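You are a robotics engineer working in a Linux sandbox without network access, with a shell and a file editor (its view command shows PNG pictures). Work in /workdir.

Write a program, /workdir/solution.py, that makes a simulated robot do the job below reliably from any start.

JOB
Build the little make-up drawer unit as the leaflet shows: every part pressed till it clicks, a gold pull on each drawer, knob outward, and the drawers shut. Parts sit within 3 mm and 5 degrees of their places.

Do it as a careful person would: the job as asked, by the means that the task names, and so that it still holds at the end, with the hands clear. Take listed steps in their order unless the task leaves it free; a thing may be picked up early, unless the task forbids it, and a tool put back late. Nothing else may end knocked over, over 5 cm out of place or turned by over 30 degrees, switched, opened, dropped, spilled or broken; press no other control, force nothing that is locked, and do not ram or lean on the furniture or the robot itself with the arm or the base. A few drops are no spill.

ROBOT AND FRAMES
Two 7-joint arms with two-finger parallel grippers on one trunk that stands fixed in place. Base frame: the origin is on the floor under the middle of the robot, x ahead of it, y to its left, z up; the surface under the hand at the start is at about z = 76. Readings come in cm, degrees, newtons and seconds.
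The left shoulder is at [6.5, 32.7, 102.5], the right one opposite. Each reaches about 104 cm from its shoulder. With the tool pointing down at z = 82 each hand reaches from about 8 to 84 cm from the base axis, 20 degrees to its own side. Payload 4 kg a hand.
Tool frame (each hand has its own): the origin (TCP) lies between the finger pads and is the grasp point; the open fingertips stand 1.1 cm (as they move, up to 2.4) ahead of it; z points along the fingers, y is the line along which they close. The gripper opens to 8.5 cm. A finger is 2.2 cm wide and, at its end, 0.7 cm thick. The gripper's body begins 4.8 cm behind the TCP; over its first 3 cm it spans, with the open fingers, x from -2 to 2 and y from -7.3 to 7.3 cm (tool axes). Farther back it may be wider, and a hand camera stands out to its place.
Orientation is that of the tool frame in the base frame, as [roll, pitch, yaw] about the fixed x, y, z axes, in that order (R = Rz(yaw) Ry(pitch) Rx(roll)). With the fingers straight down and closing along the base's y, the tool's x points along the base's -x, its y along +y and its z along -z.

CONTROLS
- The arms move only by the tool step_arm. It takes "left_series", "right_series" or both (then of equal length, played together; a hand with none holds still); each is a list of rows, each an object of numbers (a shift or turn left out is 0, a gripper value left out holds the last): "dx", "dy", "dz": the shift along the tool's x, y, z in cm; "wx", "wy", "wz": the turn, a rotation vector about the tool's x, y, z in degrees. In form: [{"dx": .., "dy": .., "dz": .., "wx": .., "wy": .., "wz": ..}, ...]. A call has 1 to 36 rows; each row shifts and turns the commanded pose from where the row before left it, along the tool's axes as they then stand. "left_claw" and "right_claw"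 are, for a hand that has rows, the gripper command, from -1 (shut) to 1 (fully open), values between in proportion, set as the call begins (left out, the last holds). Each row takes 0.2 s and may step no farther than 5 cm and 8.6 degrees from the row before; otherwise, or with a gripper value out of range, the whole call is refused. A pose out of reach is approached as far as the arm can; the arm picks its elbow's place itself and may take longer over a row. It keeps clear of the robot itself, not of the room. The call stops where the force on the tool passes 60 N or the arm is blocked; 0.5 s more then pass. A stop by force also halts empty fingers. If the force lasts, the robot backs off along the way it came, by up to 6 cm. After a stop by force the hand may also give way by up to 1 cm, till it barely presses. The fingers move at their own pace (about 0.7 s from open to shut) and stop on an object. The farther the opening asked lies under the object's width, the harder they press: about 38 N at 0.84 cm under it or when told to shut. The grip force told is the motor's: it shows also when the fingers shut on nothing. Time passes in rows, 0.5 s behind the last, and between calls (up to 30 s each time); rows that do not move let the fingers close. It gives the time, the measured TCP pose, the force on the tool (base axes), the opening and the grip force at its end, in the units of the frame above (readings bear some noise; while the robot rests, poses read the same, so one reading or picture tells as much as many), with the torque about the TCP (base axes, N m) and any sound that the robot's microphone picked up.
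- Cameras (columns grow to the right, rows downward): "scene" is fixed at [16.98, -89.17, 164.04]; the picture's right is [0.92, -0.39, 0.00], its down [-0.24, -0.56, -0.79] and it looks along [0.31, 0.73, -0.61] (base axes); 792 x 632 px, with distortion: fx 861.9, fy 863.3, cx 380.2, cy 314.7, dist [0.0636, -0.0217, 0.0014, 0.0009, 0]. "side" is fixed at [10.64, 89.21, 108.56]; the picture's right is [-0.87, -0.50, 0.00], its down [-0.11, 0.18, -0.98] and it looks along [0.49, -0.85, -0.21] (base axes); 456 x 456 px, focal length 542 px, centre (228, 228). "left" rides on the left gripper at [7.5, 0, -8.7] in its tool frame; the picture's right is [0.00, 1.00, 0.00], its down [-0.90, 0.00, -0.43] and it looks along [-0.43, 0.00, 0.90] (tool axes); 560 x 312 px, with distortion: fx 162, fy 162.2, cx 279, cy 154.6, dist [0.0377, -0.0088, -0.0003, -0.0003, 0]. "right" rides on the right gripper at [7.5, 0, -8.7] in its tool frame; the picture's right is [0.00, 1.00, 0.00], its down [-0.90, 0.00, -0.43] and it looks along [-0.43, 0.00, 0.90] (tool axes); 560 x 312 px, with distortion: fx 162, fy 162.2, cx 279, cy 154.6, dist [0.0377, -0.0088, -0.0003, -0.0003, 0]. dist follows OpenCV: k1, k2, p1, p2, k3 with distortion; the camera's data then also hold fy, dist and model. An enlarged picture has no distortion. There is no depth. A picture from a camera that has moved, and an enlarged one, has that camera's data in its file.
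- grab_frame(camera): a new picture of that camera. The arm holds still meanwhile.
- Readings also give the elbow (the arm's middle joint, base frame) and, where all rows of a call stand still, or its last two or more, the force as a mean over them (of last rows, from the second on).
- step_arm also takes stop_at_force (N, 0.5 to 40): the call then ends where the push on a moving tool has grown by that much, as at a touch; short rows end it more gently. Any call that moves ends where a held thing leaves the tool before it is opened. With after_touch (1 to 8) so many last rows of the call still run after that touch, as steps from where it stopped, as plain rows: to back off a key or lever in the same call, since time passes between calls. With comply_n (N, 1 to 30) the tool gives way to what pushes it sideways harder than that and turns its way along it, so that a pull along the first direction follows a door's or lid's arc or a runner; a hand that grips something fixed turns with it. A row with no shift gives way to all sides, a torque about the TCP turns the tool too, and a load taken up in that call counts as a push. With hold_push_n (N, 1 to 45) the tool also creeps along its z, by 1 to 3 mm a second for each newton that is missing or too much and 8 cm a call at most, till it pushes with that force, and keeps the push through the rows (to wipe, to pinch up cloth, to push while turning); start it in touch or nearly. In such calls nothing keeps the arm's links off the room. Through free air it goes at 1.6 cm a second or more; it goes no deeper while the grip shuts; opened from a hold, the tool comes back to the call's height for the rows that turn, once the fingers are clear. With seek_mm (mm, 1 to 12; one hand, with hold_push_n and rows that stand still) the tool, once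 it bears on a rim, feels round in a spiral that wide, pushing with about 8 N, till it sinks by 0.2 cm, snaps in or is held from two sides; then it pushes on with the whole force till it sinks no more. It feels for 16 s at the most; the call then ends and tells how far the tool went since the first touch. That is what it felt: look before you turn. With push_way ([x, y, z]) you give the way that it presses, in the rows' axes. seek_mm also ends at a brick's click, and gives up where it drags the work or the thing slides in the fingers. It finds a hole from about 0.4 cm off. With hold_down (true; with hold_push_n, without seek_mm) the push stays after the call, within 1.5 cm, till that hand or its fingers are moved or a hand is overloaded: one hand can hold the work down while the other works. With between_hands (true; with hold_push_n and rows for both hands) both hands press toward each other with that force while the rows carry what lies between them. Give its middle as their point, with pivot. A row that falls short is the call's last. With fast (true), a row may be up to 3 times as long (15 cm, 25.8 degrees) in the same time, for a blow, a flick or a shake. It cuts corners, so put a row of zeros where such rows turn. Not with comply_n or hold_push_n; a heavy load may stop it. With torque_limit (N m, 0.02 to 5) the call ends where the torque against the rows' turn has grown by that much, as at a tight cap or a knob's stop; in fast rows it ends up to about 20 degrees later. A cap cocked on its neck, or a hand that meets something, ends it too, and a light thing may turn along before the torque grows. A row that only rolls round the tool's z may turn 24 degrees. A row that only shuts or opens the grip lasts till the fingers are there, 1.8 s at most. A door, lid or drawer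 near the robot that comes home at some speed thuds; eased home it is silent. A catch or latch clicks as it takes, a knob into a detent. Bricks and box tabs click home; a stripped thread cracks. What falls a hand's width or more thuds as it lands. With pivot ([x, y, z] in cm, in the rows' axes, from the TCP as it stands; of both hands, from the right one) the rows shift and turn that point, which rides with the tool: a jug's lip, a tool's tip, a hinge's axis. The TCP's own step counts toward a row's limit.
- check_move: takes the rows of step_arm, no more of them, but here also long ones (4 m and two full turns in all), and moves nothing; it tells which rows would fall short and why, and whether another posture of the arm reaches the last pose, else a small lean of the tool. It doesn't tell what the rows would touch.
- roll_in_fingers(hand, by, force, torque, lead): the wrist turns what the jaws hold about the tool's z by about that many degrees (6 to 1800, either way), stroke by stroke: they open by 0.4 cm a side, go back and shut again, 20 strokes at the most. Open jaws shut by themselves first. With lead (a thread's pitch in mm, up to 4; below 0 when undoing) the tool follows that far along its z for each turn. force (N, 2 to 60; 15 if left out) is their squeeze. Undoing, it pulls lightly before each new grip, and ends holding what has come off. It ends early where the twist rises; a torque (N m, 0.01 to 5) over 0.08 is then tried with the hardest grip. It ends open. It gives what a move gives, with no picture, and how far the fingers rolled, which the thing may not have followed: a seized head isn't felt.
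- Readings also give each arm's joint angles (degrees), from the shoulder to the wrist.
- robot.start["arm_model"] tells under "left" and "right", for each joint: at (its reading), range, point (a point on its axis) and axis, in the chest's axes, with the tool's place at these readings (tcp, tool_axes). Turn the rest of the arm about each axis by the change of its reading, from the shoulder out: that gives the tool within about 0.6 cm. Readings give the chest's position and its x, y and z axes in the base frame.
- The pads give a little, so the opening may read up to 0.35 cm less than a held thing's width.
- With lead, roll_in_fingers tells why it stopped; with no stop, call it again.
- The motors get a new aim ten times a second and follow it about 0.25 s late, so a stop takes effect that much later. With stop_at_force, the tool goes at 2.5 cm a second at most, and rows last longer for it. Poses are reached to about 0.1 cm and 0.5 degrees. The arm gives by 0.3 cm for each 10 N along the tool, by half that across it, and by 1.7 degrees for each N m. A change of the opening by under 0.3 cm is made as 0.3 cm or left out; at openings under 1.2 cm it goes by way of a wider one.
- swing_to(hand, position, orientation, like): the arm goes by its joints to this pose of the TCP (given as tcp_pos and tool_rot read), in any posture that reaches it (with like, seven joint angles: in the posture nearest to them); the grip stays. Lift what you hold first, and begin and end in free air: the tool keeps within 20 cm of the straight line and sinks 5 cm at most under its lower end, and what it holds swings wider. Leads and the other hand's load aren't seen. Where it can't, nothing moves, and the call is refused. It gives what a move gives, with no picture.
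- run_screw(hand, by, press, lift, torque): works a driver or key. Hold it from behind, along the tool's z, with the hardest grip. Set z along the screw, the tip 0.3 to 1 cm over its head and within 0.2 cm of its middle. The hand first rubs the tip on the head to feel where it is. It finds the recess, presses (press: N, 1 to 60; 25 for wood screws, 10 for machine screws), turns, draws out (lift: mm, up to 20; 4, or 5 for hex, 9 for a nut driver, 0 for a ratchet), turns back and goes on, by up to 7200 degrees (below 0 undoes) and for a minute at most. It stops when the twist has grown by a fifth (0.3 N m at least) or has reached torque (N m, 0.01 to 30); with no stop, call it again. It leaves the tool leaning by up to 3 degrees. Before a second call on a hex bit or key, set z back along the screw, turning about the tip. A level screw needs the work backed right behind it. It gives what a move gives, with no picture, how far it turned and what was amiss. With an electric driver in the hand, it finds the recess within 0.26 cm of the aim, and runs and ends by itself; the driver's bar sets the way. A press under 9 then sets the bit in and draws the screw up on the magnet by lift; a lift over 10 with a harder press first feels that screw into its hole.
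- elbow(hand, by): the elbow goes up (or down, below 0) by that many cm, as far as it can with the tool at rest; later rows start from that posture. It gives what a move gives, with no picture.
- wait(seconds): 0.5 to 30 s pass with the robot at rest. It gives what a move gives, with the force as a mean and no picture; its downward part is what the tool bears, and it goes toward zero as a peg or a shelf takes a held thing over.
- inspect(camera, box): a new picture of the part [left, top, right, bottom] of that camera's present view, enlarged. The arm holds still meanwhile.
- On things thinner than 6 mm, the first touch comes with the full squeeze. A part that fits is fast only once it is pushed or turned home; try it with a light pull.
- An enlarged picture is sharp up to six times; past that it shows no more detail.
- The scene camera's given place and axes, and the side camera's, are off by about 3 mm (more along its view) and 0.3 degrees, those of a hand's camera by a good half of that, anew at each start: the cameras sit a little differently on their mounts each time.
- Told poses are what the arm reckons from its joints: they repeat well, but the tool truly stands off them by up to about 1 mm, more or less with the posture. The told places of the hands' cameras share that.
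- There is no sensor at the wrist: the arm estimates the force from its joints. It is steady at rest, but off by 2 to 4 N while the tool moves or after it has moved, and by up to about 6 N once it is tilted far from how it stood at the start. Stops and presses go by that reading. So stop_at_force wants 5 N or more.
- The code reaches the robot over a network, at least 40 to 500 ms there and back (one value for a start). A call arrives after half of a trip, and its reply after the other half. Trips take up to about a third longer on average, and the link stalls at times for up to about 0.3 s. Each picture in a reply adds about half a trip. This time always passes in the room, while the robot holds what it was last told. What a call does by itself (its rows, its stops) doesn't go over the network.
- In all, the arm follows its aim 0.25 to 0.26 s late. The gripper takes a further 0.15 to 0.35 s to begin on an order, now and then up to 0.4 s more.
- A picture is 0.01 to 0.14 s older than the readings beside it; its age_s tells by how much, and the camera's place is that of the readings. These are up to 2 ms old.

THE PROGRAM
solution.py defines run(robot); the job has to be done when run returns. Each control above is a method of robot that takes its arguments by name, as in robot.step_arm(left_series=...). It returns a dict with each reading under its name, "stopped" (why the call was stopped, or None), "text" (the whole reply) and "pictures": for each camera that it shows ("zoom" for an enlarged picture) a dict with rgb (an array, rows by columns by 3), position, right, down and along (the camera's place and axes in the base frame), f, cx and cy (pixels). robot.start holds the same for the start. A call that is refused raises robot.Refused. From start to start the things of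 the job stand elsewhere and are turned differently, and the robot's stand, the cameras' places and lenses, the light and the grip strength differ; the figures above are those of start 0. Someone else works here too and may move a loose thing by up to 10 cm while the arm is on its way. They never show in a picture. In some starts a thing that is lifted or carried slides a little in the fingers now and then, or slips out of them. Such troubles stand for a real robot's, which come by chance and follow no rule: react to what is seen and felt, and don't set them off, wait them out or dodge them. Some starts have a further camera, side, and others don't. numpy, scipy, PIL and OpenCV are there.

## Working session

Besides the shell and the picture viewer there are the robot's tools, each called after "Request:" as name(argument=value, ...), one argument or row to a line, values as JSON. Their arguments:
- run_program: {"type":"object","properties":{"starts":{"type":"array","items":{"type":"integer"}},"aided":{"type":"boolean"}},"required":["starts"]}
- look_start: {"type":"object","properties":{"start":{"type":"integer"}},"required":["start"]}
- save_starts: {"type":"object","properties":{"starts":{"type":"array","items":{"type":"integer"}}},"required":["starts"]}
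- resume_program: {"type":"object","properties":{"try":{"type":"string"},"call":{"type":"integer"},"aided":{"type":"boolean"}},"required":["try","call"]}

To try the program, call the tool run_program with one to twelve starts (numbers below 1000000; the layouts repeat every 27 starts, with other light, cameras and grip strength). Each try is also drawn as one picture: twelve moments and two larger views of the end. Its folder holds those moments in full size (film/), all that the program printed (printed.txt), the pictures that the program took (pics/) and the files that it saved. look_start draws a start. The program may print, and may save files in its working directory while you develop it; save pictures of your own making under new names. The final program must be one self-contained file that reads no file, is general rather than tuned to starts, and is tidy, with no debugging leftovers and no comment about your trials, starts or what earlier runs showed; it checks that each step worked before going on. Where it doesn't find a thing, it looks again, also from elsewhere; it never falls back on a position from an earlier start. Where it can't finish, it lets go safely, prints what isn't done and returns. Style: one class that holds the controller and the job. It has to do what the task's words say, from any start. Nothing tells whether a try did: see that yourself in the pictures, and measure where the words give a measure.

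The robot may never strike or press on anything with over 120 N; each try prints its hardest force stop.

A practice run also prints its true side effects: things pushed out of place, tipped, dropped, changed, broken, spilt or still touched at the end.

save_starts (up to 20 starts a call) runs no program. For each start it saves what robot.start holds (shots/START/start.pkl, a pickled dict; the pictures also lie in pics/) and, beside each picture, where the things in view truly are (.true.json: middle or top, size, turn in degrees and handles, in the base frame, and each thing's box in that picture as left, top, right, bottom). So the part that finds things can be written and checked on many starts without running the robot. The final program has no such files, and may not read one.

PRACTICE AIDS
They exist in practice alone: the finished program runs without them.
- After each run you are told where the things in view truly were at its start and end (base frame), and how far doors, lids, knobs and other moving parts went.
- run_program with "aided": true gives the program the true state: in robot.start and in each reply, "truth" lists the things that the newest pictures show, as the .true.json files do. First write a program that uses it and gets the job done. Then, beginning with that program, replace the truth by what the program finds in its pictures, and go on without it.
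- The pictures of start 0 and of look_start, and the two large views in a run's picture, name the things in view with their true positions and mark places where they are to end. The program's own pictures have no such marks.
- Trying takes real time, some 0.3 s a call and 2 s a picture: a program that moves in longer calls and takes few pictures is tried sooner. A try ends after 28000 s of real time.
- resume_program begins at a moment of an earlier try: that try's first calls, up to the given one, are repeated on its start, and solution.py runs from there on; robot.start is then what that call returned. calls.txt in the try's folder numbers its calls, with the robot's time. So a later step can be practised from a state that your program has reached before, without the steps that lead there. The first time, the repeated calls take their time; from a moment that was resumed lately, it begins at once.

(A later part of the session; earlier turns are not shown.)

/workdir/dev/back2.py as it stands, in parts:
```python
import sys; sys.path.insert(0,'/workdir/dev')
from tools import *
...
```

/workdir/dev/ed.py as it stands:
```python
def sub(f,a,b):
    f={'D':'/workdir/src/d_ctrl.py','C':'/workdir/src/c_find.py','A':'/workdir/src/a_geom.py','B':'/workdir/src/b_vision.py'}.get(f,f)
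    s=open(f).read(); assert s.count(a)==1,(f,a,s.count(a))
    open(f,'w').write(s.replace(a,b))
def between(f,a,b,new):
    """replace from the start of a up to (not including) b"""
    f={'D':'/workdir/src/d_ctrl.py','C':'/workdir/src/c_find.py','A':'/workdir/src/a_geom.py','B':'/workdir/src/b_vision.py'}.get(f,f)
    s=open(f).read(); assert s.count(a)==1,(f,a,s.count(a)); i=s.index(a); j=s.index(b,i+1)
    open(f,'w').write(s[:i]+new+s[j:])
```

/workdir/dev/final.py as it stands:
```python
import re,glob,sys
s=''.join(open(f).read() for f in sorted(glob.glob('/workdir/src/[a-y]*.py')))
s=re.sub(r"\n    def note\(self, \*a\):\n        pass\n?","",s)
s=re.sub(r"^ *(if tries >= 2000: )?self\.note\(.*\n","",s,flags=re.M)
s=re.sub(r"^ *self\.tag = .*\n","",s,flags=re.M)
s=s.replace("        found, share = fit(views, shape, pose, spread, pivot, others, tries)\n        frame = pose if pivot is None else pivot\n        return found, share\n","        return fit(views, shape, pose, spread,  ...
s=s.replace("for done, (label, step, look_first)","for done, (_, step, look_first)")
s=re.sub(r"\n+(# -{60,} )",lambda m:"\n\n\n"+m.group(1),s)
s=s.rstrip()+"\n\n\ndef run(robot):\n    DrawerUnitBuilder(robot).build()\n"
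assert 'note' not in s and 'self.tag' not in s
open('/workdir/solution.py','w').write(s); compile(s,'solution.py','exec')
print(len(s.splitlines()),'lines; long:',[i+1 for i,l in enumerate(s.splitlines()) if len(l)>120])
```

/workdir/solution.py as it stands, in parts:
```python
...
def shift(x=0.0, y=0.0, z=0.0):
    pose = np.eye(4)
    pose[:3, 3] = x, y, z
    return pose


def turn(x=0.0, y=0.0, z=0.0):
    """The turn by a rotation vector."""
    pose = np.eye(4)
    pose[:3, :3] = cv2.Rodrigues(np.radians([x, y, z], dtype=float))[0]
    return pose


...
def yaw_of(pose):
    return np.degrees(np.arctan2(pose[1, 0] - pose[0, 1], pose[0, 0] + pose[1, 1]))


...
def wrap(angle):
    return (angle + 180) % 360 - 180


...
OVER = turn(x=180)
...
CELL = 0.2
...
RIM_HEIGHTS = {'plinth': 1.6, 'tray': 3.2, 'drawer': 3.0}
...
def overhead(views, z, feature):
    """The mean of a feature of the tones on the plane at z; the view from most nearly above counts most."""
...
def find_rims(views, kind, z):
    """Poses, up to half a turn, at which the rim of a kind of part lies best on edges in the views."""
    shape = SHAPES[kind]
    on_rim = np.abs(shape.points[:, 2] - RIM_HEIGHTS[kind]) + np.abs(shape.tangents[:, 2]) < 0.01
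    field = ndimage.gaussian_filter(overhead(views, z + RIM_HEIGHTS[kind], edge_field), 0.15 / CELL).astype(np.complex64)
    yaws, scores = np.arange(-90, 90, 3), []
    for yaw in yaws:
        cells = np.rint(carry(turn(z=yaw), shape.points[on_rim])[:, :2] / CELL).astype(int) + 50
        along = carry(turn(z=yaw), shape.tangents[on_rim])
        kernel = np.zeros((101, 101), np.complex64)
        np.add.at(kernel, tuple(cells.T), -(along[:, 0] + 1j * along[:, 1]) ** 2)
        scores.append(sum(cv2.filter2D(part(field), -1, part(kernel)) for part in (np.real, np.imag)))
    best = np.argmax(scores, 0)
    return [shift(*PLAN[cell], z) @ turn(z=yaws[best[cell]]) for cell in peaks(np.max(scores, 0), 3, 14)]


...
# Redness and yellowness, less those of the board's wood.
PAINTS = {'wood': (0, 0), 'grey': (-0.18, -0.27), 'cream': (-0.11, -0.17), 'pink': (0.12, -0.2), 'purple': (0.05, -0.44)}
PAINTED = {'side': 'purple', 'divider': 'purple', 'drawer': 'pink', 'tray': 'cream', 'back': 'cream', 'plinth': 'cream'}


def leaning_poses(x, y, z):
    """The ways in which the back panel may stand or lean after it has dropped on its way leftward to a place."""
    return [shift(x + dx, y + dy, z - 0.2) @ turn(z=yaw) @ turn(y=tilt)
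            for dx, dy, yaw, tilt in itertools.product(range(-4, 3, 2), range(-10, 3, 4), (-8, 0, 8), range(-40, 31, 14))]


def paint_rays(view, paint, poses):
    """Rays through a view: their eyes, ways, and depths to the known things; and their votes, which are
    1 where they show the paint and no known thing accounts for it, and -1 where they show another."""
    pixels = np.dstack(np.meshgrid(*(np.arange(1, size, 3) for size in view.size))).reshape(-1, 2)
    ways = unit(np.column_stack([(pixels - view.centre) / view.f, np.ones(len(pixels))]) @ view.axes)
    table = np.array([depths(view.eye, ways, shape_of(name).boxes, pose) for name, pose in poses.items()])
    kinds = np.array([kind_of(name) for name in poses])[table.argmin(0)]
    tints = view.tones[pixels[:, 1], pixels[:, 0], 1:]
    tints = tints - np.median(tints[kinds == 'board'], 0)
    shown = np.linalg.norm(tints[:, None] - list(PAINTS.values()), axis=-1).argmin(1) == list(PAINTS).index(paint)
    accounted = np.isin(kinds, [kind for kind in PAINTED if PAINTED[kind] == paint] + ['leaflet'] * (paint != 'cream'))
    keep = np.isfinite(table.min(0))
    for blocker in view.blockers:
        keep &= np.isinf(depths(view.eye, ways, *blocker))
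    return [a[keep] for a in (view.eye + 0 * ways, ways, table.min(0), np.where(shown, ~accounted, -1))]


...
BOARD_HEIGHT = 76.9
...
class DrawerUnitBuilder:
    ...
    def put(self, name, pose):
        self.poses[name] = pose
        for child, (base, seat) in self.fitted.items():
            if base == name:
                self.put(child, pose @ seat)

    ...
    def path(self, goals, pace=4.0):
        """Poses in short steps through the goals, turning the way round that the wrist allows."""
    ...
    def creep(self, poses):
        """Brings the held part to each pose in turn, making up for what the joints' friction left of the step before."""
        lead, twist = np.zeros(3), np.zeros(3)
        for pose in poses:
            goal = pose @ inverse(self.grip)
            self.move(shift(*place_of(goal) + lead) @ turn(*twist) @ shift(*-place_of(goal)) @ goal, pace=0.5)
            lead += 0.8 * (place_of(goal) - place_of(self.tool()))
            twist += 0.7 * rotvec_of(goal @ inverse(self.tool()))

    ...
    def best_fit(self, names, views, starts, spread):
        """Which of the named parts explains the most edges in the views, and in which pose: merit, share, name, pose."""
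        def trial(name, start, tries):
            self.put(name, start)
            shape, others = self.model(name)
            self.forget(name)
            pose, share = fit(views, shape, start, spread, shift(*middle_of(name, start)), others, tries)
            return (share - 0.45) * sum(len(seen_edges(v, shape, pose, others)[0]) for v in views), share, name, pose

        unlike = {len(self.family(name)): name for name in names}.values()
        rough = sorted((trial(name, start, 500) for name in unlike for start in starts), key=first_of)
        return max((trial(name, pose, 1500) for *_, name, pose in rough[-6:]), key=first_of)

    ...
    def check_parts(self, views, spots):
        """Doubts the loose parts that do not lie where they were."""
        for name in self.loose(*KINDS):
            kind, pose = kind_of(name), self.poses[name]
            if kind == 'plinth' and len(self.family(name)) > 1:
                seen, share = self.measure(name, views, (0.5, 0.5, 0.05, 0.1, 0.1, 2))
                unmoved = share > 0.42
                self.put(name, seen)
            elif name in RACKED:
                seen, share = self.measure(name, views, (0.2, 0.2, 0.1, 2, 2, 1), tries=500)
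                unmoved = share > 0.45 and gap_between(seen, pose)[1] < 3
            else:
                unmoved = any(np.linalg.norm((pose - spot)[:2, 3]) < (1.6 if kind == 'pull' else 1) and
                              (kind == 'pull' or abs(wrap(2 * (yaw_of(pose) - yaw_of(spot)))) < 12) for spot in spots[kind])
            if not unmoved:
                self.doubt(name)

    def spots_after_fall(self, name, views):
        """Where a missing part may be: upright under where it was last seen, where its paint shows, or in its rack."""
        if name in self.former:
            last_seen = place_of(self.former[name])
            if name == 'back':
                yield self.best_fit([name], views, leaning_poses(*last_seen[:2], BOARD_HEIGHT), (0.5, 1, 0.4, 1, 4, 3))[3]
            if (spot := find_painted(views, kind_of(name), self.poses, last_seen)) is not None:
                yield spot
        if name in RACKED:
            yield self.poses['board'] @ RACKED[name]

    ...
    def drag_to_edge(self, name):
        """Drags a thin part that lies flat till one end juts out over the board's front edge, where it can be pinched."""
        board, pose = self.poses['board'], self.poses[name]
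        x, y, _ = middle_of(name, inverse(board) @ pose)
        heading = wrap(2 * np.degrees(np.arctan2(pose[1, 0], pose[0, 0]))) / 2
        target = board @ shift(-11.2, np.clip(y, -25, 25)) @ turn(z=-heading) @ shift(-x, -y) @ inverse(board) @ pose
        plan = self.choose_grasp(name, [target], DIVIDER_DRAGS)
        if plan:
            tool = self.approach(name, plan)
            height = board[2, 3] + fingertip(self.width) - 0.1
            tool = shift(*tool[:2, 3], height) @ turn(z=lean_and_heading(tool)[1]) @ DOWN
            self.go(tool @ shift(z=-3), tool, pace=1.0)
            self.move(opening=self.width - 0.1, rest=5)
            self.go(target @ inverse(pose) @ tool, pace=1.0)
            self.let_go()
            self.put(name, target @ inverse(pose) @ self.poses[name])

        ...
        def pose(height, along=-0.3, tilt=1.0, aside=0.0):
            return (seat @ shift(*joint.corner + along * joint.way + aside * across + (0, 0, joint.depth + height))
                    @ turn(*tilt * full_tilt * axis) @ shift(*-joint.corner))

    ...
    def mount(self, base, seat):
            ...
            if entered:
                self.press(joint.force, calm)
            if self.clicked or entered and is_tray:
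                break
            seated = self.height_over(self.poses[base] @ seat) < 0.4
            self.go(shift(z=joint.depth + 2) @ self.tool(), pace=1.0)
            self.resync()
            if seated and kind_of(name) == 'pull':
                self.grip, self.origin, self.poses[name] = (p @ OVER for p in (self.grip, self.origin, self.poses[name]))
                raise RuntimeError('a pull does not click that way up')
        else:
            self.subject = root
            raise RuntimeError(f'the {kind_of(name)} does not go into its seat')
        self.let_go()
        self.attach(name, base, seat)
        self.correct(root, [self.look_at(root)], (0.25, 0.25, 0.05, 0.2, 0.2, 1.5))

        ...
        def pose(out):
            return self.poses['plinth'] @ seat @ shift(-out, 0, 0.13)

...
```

```bash
cd /workdir && cat > /tmp/e.py <<'EOF'
import sys; sys.path.insert(0,'/workdir/dev')
from ed import *
sub('C',"""    field = ndimage.gaussian_filter(overhead(views, z + RIM_HEIGHTS[kind], edge_field), 0.15 / CELL).astype(np.complex64)
""","""    field = overhead(views, z + RIM_HEIGHTS[kind], edge_field)
    field = ndimage.gaussian_filter(field, 0.15 / CELL).astype(np.complex64)
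""")
sub('C',"PAINTS = {'wood': (0, 0), 'grey': (-0.18, -0.27), 'cream': (-0.11, -0.17), 'pink': (0.12, -0.2), 'purple': (0.05, -0.44)}",
"PAINTS = {'wood': (0, 0), 'grey': (-0.18, -0.27), 'cream': (-0.11, -0.17), 'pink': (0.12, -0.2),\n          'purple': (0.05, -0.44)}")
between('C',"def leaning_poses(x, y, z):","def paint_rays",
'''def leaning_poses(x, y):
    """The ways in which the back panel may stand or lean after it has dropped on its way leftward to a place."""
    ways = itertools.product(range(-4, 3, 2), range(-10, 3, 4), (-8, 0, 8), range(-40, 31, 14))
    return [shift(x + dx, y + dy, BOARD_HEIGHT - 0.2) @ turn(z=yaw) @ turn(y=tilt) for dx, dy, yaw, tilt in ways]


''')
sub('D',"leaning_poses(*last_seen[:2], BOARD_HEIGHT)","leaning_poses(*last_seen[:2])")
sub('D',"Brings the held part to each pose in turn, making up for what the joints' friction left of the step before.","Brings the held part to each pose in turn, making up for what friction left of the step before.")
sub('D',"Which of the named parts explains the most edges in the views, and in which pose: merit, share, name, pose.","Which of the named parts explains the most edges in the views, and how: merit, share, name and pose.")
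sub('D',"""                unmoved = any(np.linalg.norm((pose - spot)[:2, 3]) < (1.6 if kind == 'pull' else 1) and
                              (kind == 'pull' or abs(wrap(2 * (yaw_of(pose) - yaw_of(spot)))) < 12) for spot in spots[kind])
""","""                distance, angle = (1.6, 90) if kind == 'pull' else (1, 6)
                unmoved = any(np.linalg.norm((pose - spot)[:2, 3]) < distance
                              and abs(wrap(2 * (yaw_of(pose) - yaw_of(spot)))) / 2 <= angle for spot in spots[kind])
""")
sub('D',"Drags a thin part that lies flat till one end juts out over the board's front edge, where it can be pinched.","Drags a flat-lying part till one end juts out over the board's front edge, where it can be pinched.")
sub('D',"""                self.grip, self.origin, self.poses[name] = (p @ OVER for p in (self.grip, self.origin, self.poses[name]))
""","""                self.grip, self.origin = self.grip @ OVER, self.origin @ OVER
                self.put(name, self.poses[name] @ OVER)
""")
EOF
python3 /tmp/e.py; python3 dev/final.py; python3 -m pyflakes solution.py 2>&1 | head; python3 - <<'EOF'
import re
s=open('/workdir/solution.py').read()
for n in re.findall(r'def (\w+)',s)+re.findall(r'^([A-Z_]+) =',s,flags=re.M):
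    if len(re.findall(r'\b'+n+r'\b',s))<2: print('unused',n)
EOF
```

```text
1693 lines; long: []
python3.13: No module named pyflakes
unused __init__
```

Request:
run_program(
  starts=[108,109,110,111,112,113,114,115,116,117,118,119],
)

```text
start 108: the program ran to its end; ended at 796 s after 500 calls; force stops 0; side effects: none; picture: runs/027_start108/film.png
truly, at the start (base frame, cm): pink drawer middle [55.1, 25.5, 78.4], turned -90.0 degrees; pink drawer middle [67.9, 25.5, 78.4], turned -90.0 degrees; pink drawer middle [64.8, 41.0, 78.4], turned 31.0 degrees; ribbed side panel middle [67.7, -22.3, 83.0], turned -90.0 degrees; ribbed side panel middle [67.7, -27.8, 83.0], turned -90.0 degrees; plain back panel middle [69.3, -11.5, 83.0], turned -90.0 degrees; cream top tray middle [56.1, -11.5, 79.5], turned -90.0 degrees; divider middle [55.3, -25.5, 78.6], turned -90.0 degrees; gold drawer pull middle [50.3, 40.0, 77.7], turned 37.0 degrees; gold drawer pull middle [58.6, 14.7, 77.7], turned -105.0 degrees; gold drawer pull middle [54.5, 39.0, 77.7], turned 76.0 degrees; drawer kit board middle [61.5, 8.0, 77.2], turned -90.0 degrees; cream plinth middle [67.6, 8.0, 77.7], turned -90.0 degrees; drawer kit leaflet middle [84.3, 8.0, 89.3], turned -90.0 degrees
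truly, at the end (base frame, cm): pink drawer middle [67.3, 8.5, 80.0], turned -89.0 degrees; pink drawer middle [67.3, 8.5, 83.5], turned -89.0 degrees; pink drawer middle [67.3, 8.4, 87.0], turned -89.0 degrees; ribbed side panel middle [67.0, 14.2, 83.6], turned -89.0 degrees; ribbed side panel middle [67.2, 2.7, 83.6], turned -89.0 degrees; plain back panel middle [72.3, 8.5, 83.6], turned -89.0 degrees; cream top tray middle [67.7, 8.4, 91.3], turned -89.0 degrees; divider middle [67.7, 8.4, 91.8], turned -89.0 degrees; gold drawer pull middle [62.1, 8.3, 87.7], turned -89.0 degrees; gold drawer pull middle [62.1, 8.4, 80.7], turned -89.0 degrees; gold drawer pull middle [62.1, 8.4, 84.2], turned -89.0 degrees

start 109: the program ran to its end; ended at 730 s after 483 calls; force stops 0; side effects: none; picture: runs/027_start109/film.png
truly, at the start (base frame, cm): pink drawer middle [53.0, 8.9, 78.4], turned -3.0 degrees; pink drawer middle [67.9, 20.5, 78.4], turned -90.0 degrees; pink drawer middle [69.2, 39.3, 78.4], turned -89.0 degrees; ribbed side panel middle [67.7, -27.4, 83.0], turned -90.0 degrees; ribbed side panel middle [67.7, -32.9, 83.0], turned -90.0 degrees; plain back panel middle [69.3, -16.5, 83.0], turned -90.0 degrees; cream top tray middle [57.1, -15.7, 79.5], turned 74.0 degrees; divider middle [55.3, -30.5, 78.6], turned -90.0 degrees; gold drawer pull middle [58.2, 37.9, 77.7], turned 61.0 degrees; gold drawer pull middle [51.8, 34.5, 77.7], turned -136.0 degrees; gold drawer pull middle [48.2, 19.8, 77.4], turned -127.0 degrees; drawer kit board middle [61.5, 3.0, 77.2], turned -90.0 degrees; cream plinth middle [67.6, 3.0, 77.7], turned -90.0 degrees; drawer kit leaflet middle [84.3, 3.0, 89.3], turned -90.0 degrees
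truly, at the end (base frame, cm): pink drawer middle [67.3, 3.6, 80.0], turned -89.0 degrees; pink drawer middle [67.3, 3.6, 83.5], turned -89.0 degrees; pink drawer middle [67.3, 3.6, 87.0], turned -89.0 degrees; ribbed side panel middle [67.0, 9.3, 83.6], turned -89.0 degrees; ribbed side panel middle [67.1, -2.2, 83.6], turned -89.0 degrees; plain back panel middle [72.2, 3.6, 83.6], turned -89.0 degrees; cream top tray middle [67.7, 3.6, 91.3], turned -89.0 degrees; divider middle [67.7, 3.6, 91.8], turned -89.0 degrees; gold drawer pull middle [62.1, 3.5, 87.7], turned -89.0 degrees; gold drawer pull middle [62.1, 3.5, 84.2], turned -90.0 degrees; gold drawer pull middle [62.1, 3.5, 80.7], turned -89.0 degrees

start 110: the program ran to its end; ended at 1317 s after 639 calls; force stops 0; side effects: none; picture: runs/027_start110/film.png
truly, at the start (base frame, cm): pink drawer middle [60.1, 10.5, 78.4], turned -90.0 degrees; pink drawer middle [72.9, 10.5, 78.4], turned -90.0 degrees; pink drawer middle [69.4, 28.0, 78.4], turned -117.0 degrees; ribbed side panel middle [72.7, -37.3, 83.0], turned -90.0 degrees; ribbed side panel middle [72.7, -42.8, 83.0], turned -90.0 degrees; plain back panel middle [74.3, -26.5, 83.0], turned -90.0 degrees; cream top tray middle [61.1, -26.5, 79.5], turned -90.0 degrees; divider middle [60.3, -40.5, 78.6], turned -90.0 degrees; gold drawer pull middle [55.2, 31.1, 77.7], turned 12.0 degrees; gold drawer pull middle [63.8, -2.1, 77.7], turned 68.0 degrees; gold drawer pull middle [57.3, -1.7, 77.7], turned 136.0 degrees; drawer kit board middle [66.5, -7.0, 77.2], turned -90.0 degrees; cream plinth middle [72.6, -7.0, 77.7], turned -90.0 degrees
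truly, at the end (base frame, cm): pink drawer middle [72.0, -6.6, 80.0], turned -88.0 degrees; pink drawer middle [72.0, -6.6, 83.5], turned -88.0 degrees; pink drawer middle [74.3, 27.5, 78.4], turned -90.0 degrees; ribbed side panel middle [71.6, -0.9, 83.6], turned -88.0 degrees; ribbed side panel middle [72.0, -12.4, 83.6], turned -88.0 degrees; plain back panel middle [77.0, -6.4, 83.6], turned -88.0 degrees; cream top tray middle [60.7, -26.4, 79.5], turned -90.0 degrees; divider middle [60.3, -40.5, 78.6], turned -90.0 degrees; gold drawer pull middle [63.6, 17.0, 78.0], turned -1.0 degrees; gold drawer pull middle [66.8, -6.8, 80.7], turned -89.0 degrees; gold drawer pull middle [66.8, -6.8, 84.2], turned -88.0 degrees
Stopped: the left hand was stopped on its way (out of reach). Not done: top drawer, top tray, divider, shutting the drawers

start 111: the program ran to its end; ended at 898 s after 552 calls; force stops 0; side effects: none; picture: runs/027_start111/film.png
truly, at the start (base frame, cm): pink drawer middle [59.4, 15.1, 78.4], turned 21.0 degrees; pink drawer middle [72.9, 10.5, 78.4], turned -90.0 degrees; pink drawer middle [73.4, 33.3, 78.4], turned -67.0 degrees; ribbed side panel middle [72.7, -37.4, 83.0], turned -90.0 degrees; ribbed side panel middle [72.7, -42.9, 83.0], turned -90.0 degrees; plain back panel middle [74.3, -26.5, 83.0], turned -90.0 degrees; cream top tray middle [62.8, -25.5, 79.5], turned 163.0 degrees; divider middle [60.3, -40.5, 78.6], turned -90.0 degrees; gold drawer pull middle [62.7, 30.7, 77.7], turned -113.0 degrees; gold drawer pull middle [64.5, 3.2, 77.7], turned 48.0 degrees; gold drawer pull middle [53.4, -2.1, 77.4], turned -131.0 degrees; drawer kit board middle [66.5, -7.0, 77.2], turned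 -90.0 degrees; cream plinth middle [72.6, -7.0, 77.7], turned -90.0 degrees; drawer kit leaflet middle [89.3, -7.0, 89.3], turned -90.0 degrees
truly, at the end (base frame, cm): pink drawer middle [72.4, -6.4, 87.0], turned -89.0 degrees; pink drawer middle [72.4, -6.5, 83.5], turned -89.0 degrees; pink drawer middle [72.4, -6.5, 80.0], turned -89.0 degrees; ribbed side panel middle [72.0, -0.7, 83.6], turned -88.0 degrees; ribbed side panel middle [72.3, -12.2, 83.6], turned -88.0 degrees; plain back panel middle [77.3, -6.3, 83.6], turned -89.0 degrees; cream top tray middle [72.8, -6.4, 91.3], turned -88.0 degrees; divider middle [72.8, -6.4, 91.8], turned -88.0 degrees; gold drawer pull middle [67.2, -6.5, 87.7], turned -89.0 degrees; gold drawer pull middle [67.2, -6.6, 84.2], turned -89.0 degrees; gold drawer pull middle [67.2, -6.6, 80.7], turned -88.0 degrees

start 112: the program ran to its end; ended at 1013 s after 547 calls; force stops 0; side effects: none; picture: runs/027_start112/film.png
truly, at the start (base frame, cm): pink drawer middle [48.9, 5.8, 78.4], turned -20.0 degrees; pink drawer middle [62.9, 15.5, 78.4], turned -90.0 degrees; pink drawer middle [61.1, 37.0, 78.4], turned -55.0 degrees; ribbed side panel middle [62.7, -32.4, 83.0], turned -90.0 degrees; ribbed side panel middle [62.7, -37.9, 83.0], turned -90.0 degrees; plain back panel middle [64.3, -21.5, 83.0], turned -90.0 degrees; cream top tray middle [48.6, -19.5, 79.5], turned -73.0 degrees; divider middle [50.3, -35.5, 78.6], turned -90.0 degrees; gold drawer pull middle [45.6, 34.5, 77.7], turned 28.0 degrees; gold drawer pull middle [47.5, 26.9, 77.7], turned -14.0 degrees; gold drawer pull middle [64.3, 25.4, 77.7], turned -88.0 degrees; drawer kit board middle [56.5,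 -2.0, 77.2], turned -90.0 degrees; cream plinth middle [62.6, -2.0, 77.7], turned -90.0 degrees; drawer kit leaflet middle [79.3, -2.0, 89.3], turned -90.0 degrees
truly, at the end (base frame, cm): pink drawer middle [62.6, -1.7, 80.0], turned -88.0 degrees; pink drawer middle [62.6, -1.8, 83.5], turned -89.0 degrees; pink drawer middle [62.6, -1.8, 87.0], turned -89.0 degrees; ribbed side panel middle [62.3, 4.0, 83.6], turned -88.0 degrees; ribbed side panel middle [62.6, -7.5, 83.6], turned -88.0 degrees; plain back panel middle [67.6, -1.6, 83.6], turned -89.0 degrees; cream top tray middle [63.0, -1.7, 91.3], turned -89.0 degrees; divider middle [63.0, -1.7, 91.8], turned -89.0 degrees; gold drawer pull middle [57.5, -1.9, 87.7], turned -89.0 degrees; gold drawer pull middle [57.5, -1.9, 84.2], turned -89.0 degrees; gold drawer pull middle [57.4, -1.8, 80.7], turned -88.0 degrees

start 113: the program ran to its end; ended at 856 s after 541 calls; force stops 0; side effects: none; picture: runs/027_start113/film.png
truly, at the start (base frame, cm): pink drawer middle [56.6, 6.3, 78.4], turned 83.0 degrees; pink drawer middle [70.4, 13.9, 78.4], turned 11.0 degrees; pink drawer middle [69.8, 36.2, 78.4], turned 114.0 degrees; ribbed side panel middle [72.7, -32.4, 83.0], turned -90.0 degrees; ribbed side panel middle [72.7, -37.9, 83.0], turned -90.0 degrees; plain back panel middle [74.3, -21.5, 83.0], turned -90.0 degrees; cream top tray middle [60.9, -18.0, 79.5], turned 81.0 degrees; divider middle [60.3, -35.5, 78.6], turned -90.0 degrees; gold drawer pull middle [55.0, 30.1, 77.7], turned 104.0 degrees; gold drawer pull middle [61.2, 15.7, 77.7], turned -15.0 degrees; gold drawer pull middle [52.7, 37.1, 77.2], turned 103.0 degrees; drawer kit board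 middle [66.5, -2.0, 77.2], turned -90.0 degrees; cream plinth middle [72.6, -2.0, 77.7], turned -90.0 degrees
truly, at the end (base frame, cm): pink drawer middle [72.1, -1.4, 80.0], turned -90.0 degrees; pink drawer middle [72.2, -1.5, 83.5], turned -90.0 degrees; pink drawer middle [72.2, -1.5, 87.0], turned -90.0 degrees; ribbed side panel middle [71.9, 4.3, 83.6], turned -89.0 degrees; ribbed side panel middle [72.0, -7.2, 83.6], turned -89.0 degrees; plain back panel middle [77.1, -1.4, 83.6], turned -90.0 degrees; cream top tray middle [72.6, -1.5, 91.3], turned -90.0 degrees; divider middle [72.6, -1.5, 91.8], turned -90.0 degrees; gold drawer pull middle [67.0, -1.6, 84.2], turned -90.0 degrees; gold drawer pull middle [67.0, -1.5, 80.7], turned -90.0 degrees; gold drawer pull middle [67.0, -1.6, 87.7], turned -89.0 degrees

start 114: the program ran to its end; ended at 981 s after 569 calls; force stops 0; side effects: none; picture: runs/027_start114/film.png
truly, at the start (base frame, cm): pink drawer middle [49.2, 24.1, 78.4], turned -2.0 degrees; pink drawer middle [62.9, 15.5, 78.4], turned -90.0 degrees; pink drawer middle [62.7, 37.1, 78.4], turned 13.0 degrees; ribbed side panel middle [62.7, -32.4, 83.0], turned -90.0 degrees; ribbed side panel middle [62.7, -37.9, 83.0], turned -90.0 degrees; plain back panel middle [64.3, -21.5, 83.0], turned -90.0 degrees; cream top tray middle [53.6, -21.6, 79.5], turned -109.0 degrees; divider middle [50.3, -35.5, 78.6], turned -90.0 degrees; gold drawer pull middle [52.2, 5.3, 77.7], turned -45.0 degrees; gold drawer pull middle [61.2, 27.5, 77.7], turned -77.0 degrees; gold drawer pull middle [52.3, 0.7, 77.7], turned 64.0 degrees; drawer kit board middle [56.5, -2.0, 77.2], turned -90.0 degrees; cream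 plinth middle [62.6, -2.0, 77.7], turned -90.0 degrees
truly, at the end (base frame, cm): pink drawer middle [62.4, -1.8, 83.5], turned -89.0 degrees; pink drawer middle [62.4, -1.8, 80.0], turned -89.0 degrees; pink drawer middle [62.4, -1.9, 87.0], turned -89.0 degrees; ribbed side panel middle [62.1, 3.9, 83.6], turned -89.0 degrees; ribbed side panel middle [62.3, -7.6, 83.6], turned -89.0 degrees; plain back panel middle [67.3, -1.7, 83.6], turned -89.0 degrees; cream top tray middle [62.8, -1.8, 91.3], turned -89.0 degrees; divider middle [62.8, -1.8, 91.8], turned 91.0 degrees; gold drawer pull middle [57.2, -1.9, 87.7], turned -89.0 degrees; gold drawer pull middle [57.2, -1.8, 84.2], turned -90.0 degrees; gold drawer pull middle [57.2, -1.9, 80.7], turned -89.0 degrees

start 115: the program ran to its end; ended at 896 s after 516 calls; force stops 0; side effects: none; picture: runs/027_start115/film.png
truly, at the start (base frame, cm): pink drawer middle [47.8, 14.0, 78.4], turned -5.0 degrees; pink drawer middle [62.9, 15.5, 78.4], turned -90.0 degrees; pink drawer middle [62.6, 34.8, 78.4], turned 63.0 degrees; ribbed side panel middle [62.7, -32.3, 83.0], turned -90.0 degrees; ribbed side panel middle [62.7, -37.8, 83.0], turned -90.0 degrees; plain back panel middle [64.3, -21.5, 83.0], turned -90.0 degrees; cream top tray middle [54.4, -21.1, 79.5], turned 167.0 degrees; divider middle [50.3, -35.5, 78.6], turned -90.0 degrees; gold drawer pull middle [44.6, 37.4, 77.7], turned 28.0 degrees; gold drawer pull middle [45.8, 29.6, 77.7], turned -28.0 degrees; gold drawer pull middle [49.6, 25.0, 77.7], turned 16.0 degrees; drawer kit board middle [56.5, -2.0, 77.2], turned -90.0 degrees; cream plinth middle [62.6, -2.0, 77.7], turned -90.0 degrees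; drawer kit leaflet middle [79.3, -2.0, 89.3], turned -90.0 degrees
truly, at the end (base frame, cm): pink drawer middle [62.4, -1.4, 80.0], turned -90.0 degrees; pink drawer middle [62.4, -1.5, 83.5], turned -90.0 degrees; pink drawer middle [62.4, -1.5, 87.0], turned -90.0 degrees; ribbed side panel middle [62.2, 4.3, 83.6], turned -89.0 degrees; ribbed side panel middle [62.3, -7.2, 83.6], turned -89.0 degrees; plain back panel middle [67.4, -1.4, 83.6], turned -90.0 degrees; cream top tray middle [62.8, -1.4, 91.3], turned -90.0 degrees; divider middle [62.8, -1.4, 91.8], turned -90.0 degrees; gold drawer pull middle [57.2, -1.5, 87.7], turned -90.0 degrees; gold drawer pull middle [57.2, -1.5, 84.2], turned -89.0 degrees; gold drawer pull middle [57.2, -1.4, 80.7], turned -89.0 degrees

start 116: the program ran to its end; ended at 875 s after 477 calls; force stops 0; side effects: none; picture: runs/027_start116/film.png
truly, at the start (base frame, cm): pink drawer middle [47.1, -0.3, 78.4], turned -108.0 degrees; pink drawer middle [61.0, 19.1, 78.4], turned -95.0 degrees; pink drawer middle [62.5, 33.3, 78.4], turned -56.0 degrees; ribbed side panel middle [62.7, -32.4, 83.0], turned -90.0 degrees; ribbed side panel middle [62.7, -37.9, 83.0], turned -90.0 degrees; plain back panel middle [64.3, -21.5, 83.0], turned -90.0 degrees; cream top tray middle [51.1, -21.5, 79.5], turned -90.0 degrees; divider middle [50.3, -35.5, 78.6], turned -90.0 degrees; gold drawer pull middle [46.8, 19.7, 77.7], turned -147.0 degrees; gold drawer pull middle [52.5, 30.2, 77.7], turned -177.0 degrees; gold drawer pull middle [46.4, 24.6, 77.7], turned 166.0 degrees; drawer kit board middle [56.5, -2.0, 77.2], turned -90.0 degrees; cream plinth middle [62.6, -2.0, 77.7],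 turned -90.0 degrees; drawer kit leaflet middle [79.3, -2.0, 89.3], turned -90.0 degrees
truly, at the end (base frame, cm): pink drawer middle [62.6, -1.8, 80.0], turned -90.0 degrees; pink drawer middle [62.6, -1.7, 83.5], turned -90.0 degrees; pink drawer middle [62.6, -1.7, 87.0], turned -90.0 degrees; ribbed side panel middle [62.4, 4.0, 83.6], turned -90.0 degrees; ribbed side panel middle [62.3, -7.5, 83.6], turned -90.0 degrees; plain back panel middle [67.5, -1.8, 83.6], turned -90.0 degrees; cream top tray middle [63.0, -1.8, 91.3], turned -90.0 degrees; divider middle [63.0, -1.8, 91.8], turned -90.0 degrees; gold drawer pull middle [57.4, -1.8, 80.7], turned -90.0 degrees; gold drawer pull middle [57.4, -1.7, 87.7], turned -90.0 degrees; gold drawer pull middle [57.4, -1.7, 84.2], turned -90.0 degrees

start 117: the program ran to its end; ended at 992 s after 570 calls; force stops 0; side effects: none; picture: runs/027_start117/film.png
truly, at the start (base frame, cm): pink drawer middle [56.8, 17.6, 78.4], turned -96.0 degrees; pink drawer middle [72.9, 10.5, 78.4], turned -90.0 degrees; pink drawer middle [75.0, 26.6, 78.4], turned -123.0 degrees; ribbed side panel middle [72.7, -37.3, 83.0], turned -90.0 degrees; ribbed side panel middle [72.7, -42.8, 83.0], turned -90.0 degrees; plain back panel middle [74.3, -26.5, 83.0], turned -90.0 degrees; cream top tray middle [59.7, -27.8, 79.5], turned 18.0 degrees; divider middle [60.3, -40.5, 78.6], turned -90.0 degrees; gold drawer pull middle [59.6, 32.1, 77.7], turned 88.0 degrees; gold drawer pull middle [54.2, 27.1, 77.7], turned 153.0 degrees; gold drawer pull middle [55.4, -0.2, 77.7], turned -32.0 degrees; drawer kit board middle [66.5, -7.0, 77.2], turned -90.0 degrees; cream plinth middle [72.6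, -7.0, 77.7], turned -90.0 degrees
truly, at the end (base frame, cm): pink drawer middle [73.8, -6.8, 83.5], turned -91.0 degrees; pink drawer middle [73.8, -6.8, 80.0], turned -91.0 degrees; pink drawer middle [73.8, -6.7, 87.0], turned -91.0 degrees; ribbed side panel middle [73.7, -1.0, 83.6], turned -91.0 degrees; ribbed side panel middle [73.5, -12.5, 83.6], turned -91.0 degrees; plain back panel middle [78.7, -6.8, 83.6], turned -91.0 degrees; cream top tray middle [74.2, -6.7, 91.3], turned -91.0 degrees; divider middle [74.2, -6.7, 91.8], turned -91.0 degrees; gold drawer pull middle [68.6, -6.6, 87.7], turned -91.0 degrees; gold drawer pull middle [68.6, -6.7, 84.2], turned -91.0 degrees; gold drawer pull middle [68.6, -6.7, 80.7], turned -91.0 degrees

start 118: the program ran to its end; ended at 879 s after 531 calls; force stops 0; side effects: none; picture: runs/027_start118/film.png
truly, at the start (base frame, cm): pink drawer middle [53.4, 18.9, 78.4], turned -169.0 degrees; pink drawer middle [67.9, 15.5, 78.4], turned -90.0 degrees; pink drawer middle [69.8, 37.0, 78.4], turned -16.0 degrees; ribbed side panel middle [67.7, -32.4, 83.0], turned -90.0 degrees; ribbed side panel middle [67.7, -37.9, 83.0], turned -90.0 degrees; plain back panel middle [69.3, -21.5, 83.0], turned -90.0 degrees; cream top tray middle [56.1, -21.5, 79.5], turned -90.0 degrees; divider middle [55.3, -35.5, 78.6], turned -90.0 degrees; gold drawer pull middle [51.6, 34.4, 77.7], turned -7.0 degrees; gold drawer pull middle [60.1, 30.0, 77.7], turned -21.0 degrees; gold drawer pull middle [57.1, 5.4, 77.7], turned 137.0 degrees
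truly, at the end (base frame, cm): pink drawer middle [67.2, -1.5, 87.0], turned -89.0 degrees; pink drawer middle [67.2, -1.6, 83.5], turned -90.0 degrees; pink drawer middle [67.2, -1.5, 80.0], turned -89.0 degrees; ribbed side panel middle [66.9, 4.2, 83.6], turned -89.0 degrees; ribbed side panel middle [67.1, -7.3, 83.6], turned -89.0 degrees; plain back panel middle [72.1, -1.5, 83.6], turned -89.0 degrees; cream top tray middle [67.6, -1.5, 91.3], turned -89.0 degrees; divider middle [67.6, -1.5, 91.8], turned -89.0 degrees; gold drawer pull middle [62.0, -1.6, 84.2], turned -90.0 degrees; gold drawer pull middle [62.0, -1.6, 80.7], turned -89.0 degrees; gold drawer pull middle [62.0, -1.6, 87.7], turned -89.0 degrees

start 119: the program ran to its end; ended at 933 s after 489 calls; force stops 0; side effects: none; picture: runs/027_start119/film.png
truly, at the start (base frame, cm): pink drawer middle [51.9, 18.2, 78.4], turned 86.0 degrees; pink drawer middle [67.9, 15.5, 78.4], turned -90.0 degrees; pink drawer middle [58.3, 31.7, 78.4], turned 101.0 degrees; ribbed side panel middle [67.7, -32.4, 83.0], turned -90.0 degrees; ribbed side panel middle [67.7, -37.9, 83.0], turned -90.0 degrees; plain back panel middle [69.3, -21.5, 83.0], turned -90.0 degrees; cream top tray middle [58.9, -20.9, 79.5], turned -94.0 degrees; divider middle [55.3, -35.5, 78.6], turned -90.0 degrees; gold drawer pull middle [50.1, 27.9, 77.7], turned -8.0 degrees; gold drawer pull middle [67.5, 39.6, 77.2], turned 29.0 degrees; gold drawer pull middle [47.8, -2.3, 77.3], turned -18.0 degrees; drawer kit board middle [61.5, -2.0, 77.2], turned -90.0 degrees; cream plinth middle [67.6, -2.0, 77.7], turned -90.0 degrees; drawer kit leaflet middle [84.3, -2.0, 89.3], turned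 -90.0 degrees
truly, at the end (base frame, cm): pink drawer middle [67.4, -1.5, 83.5], turned -89.0 degrees; pink drawer middle [67.4, -1.5, 80.0], turned -89.0 degrees; pink drawer middle [67.4, -1.4, 87.0], turned -89.0 degrees; ribbed side panel middle [67.1, 4.2, 83.6], turned -89.0 degrees; ribbed side panel middle [67.3, -7.2, 83.6], turned -89.0 degrees; plain back panel middle [72.4, -1.4, 83.6], turned -89.0 degrees; cream top tray middle [67.8, -1.5, 91.3], turned -89.0 degrees; divider middle [67.8, -1.5, 91.8], turned -89.0 degrees; gold drawer pull middle [62.2, -1.6, 84.2], turned -89.0 degrees; gold drawer pull middle [62.2, -1.5, 87.7], turned -89.0 degrees; gold drawer pull middle [62.2, -1.6, 80.7], turned -89.0 degrees
```

View /workdir/runs/027_start110/film.png

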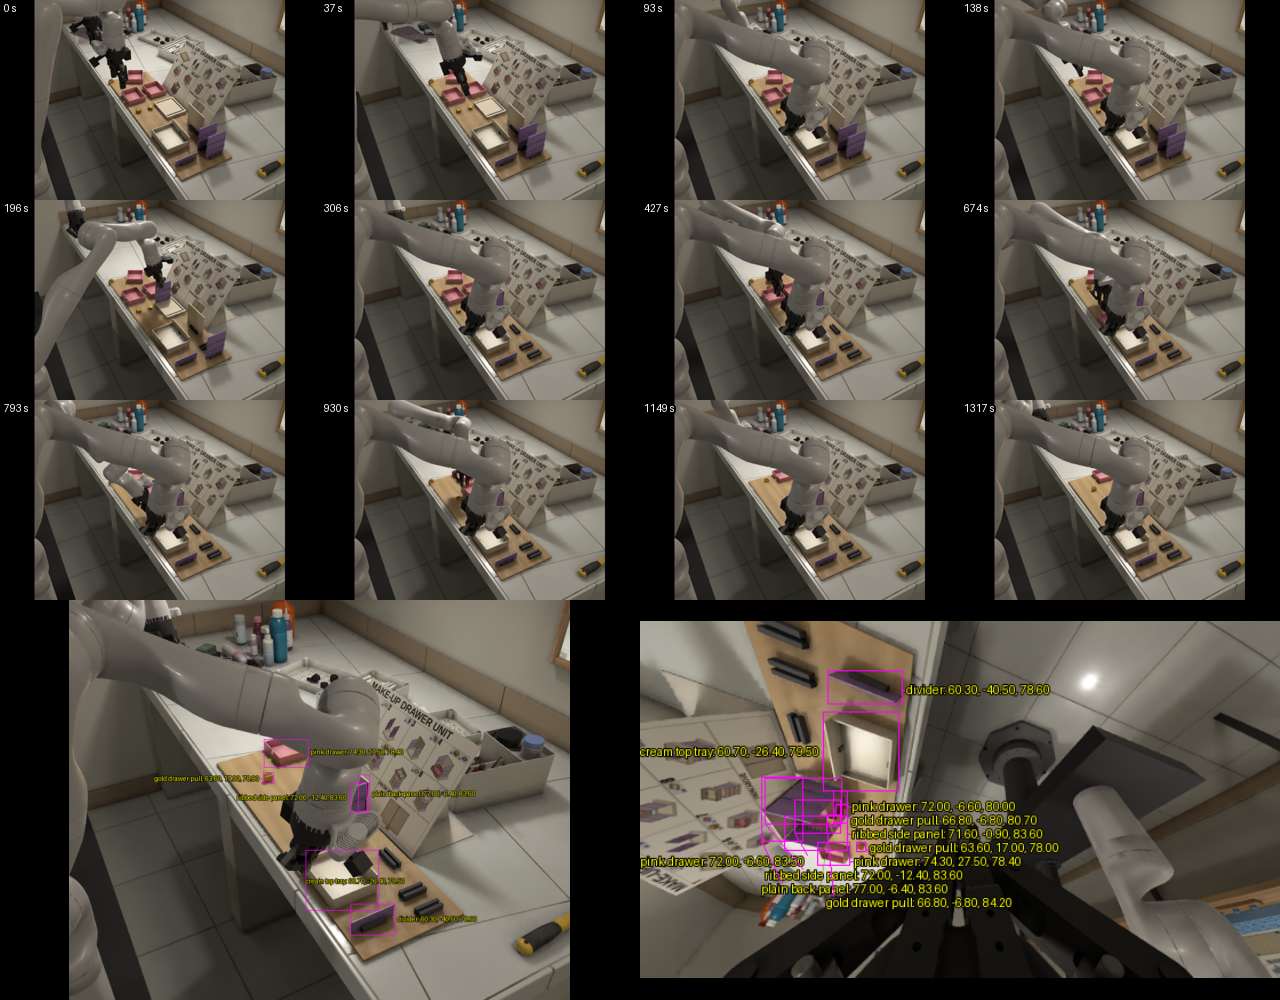

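```bash
cd /workdir; cp solution.py dev/final_v1.py; ls runs/027_start110 | head; wc -l runs/027_start110/calls.txt; sed -n 330,420p runs/027_start110/calls.txt | cut -c1-200
```

```text
calls.txt
film
film.png
pics
printed.txt
solution.py
639 runs/027_start110/calls.txt
330 736.1 s inspect
331 736.4 s inspect
332 736.9 s inspect
333 737.3 s inspect
334 738.8 s step_arm
335 739.1 s inspect
336 739.5 s inspect
337 739.9 s inspect
338 740.3 s inspect
339 741.6 s step_arm
340 742.8 s step_arm
341 744.0 s step_arm
342 745.2 s step_arm
343 746.7 s step_arm
344 747.9 s step_arm
345 750.9 s step_arm
346 752.1 s step_arm
347 754.1 s step_arm
348 756.0 s step_arm
349 756.3 s inspect
350 759.1 s step_arm
351 759.3 s inspect
352 762.5 s step_arm
353 764.6 s step_arm
354 766.2 s step_arm
355 774.6 s step_arm
356 775.6 s step_arm
357 776.9 s step_arm
358 777.2 s inspect
359 777.6 s inspect
360 778.0 s inspect
361 778.4 s inspect
362 780.2 s step_arm
363 780.4 s inspect
364 780.8 s inspect
365 781.2 s inspect
366 781.7 s inspect
367 783.0 s step_arm
368 784.2 s step_arm
369 785.3 s step_arm
370 786.5 s step_arm
371 788.3 s step_arm
372 788.5 s inspect
373 788.9 s inspect
374 789.3 s inspect
375 789.8 s inspect
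376 793.1 s step_arm
377 793.4 s inspect
378 793.8 s inspect
379 794.2 s inspect
380 794.7 s inspect
381 796.2 s step_arm
382 797.4 s step_arm
383 798.5 s step_arm
384 800.5 s step_arm
385 802.3 s step_arm
386 807.3 s step_arm
387 807.6 s inspect
388 808.1 s inspect
389 812.3 s step_arm
390 812.5 s inspect
391 815.5 s step_arm
392 815.7 s inspect
393 819.8 s step_arm
394 823.9 s step_arm
395 824.1 s inspect
396 827.0 s step_arm
397 827.3 s inspect
398 838.1 s step_arm
399 842.1 s step_arm
400 842.4 s inspect
401 845.5 s step_arm
402 847.9 s step_arm
403 849.4 s step_arm
404 854.5 s step_arm
405 854.7 s inspect
406 857.1 s step_arm
407 859.0 s step_arm
408 861.0 s step_arm
409 866.0 s step_arm
410 866.2 s inspect
411 869.4 s step_arm
412 871.7 s step_arm
413 873.3 s step_arm
414 876.1 s step_arm
415 876.4 s inspect
416 878.7 s step_arm
417 881.1 s step_arm
418 882.9 s step_arm
419 887.6 s step_arm
420 887.8 s inspect
```

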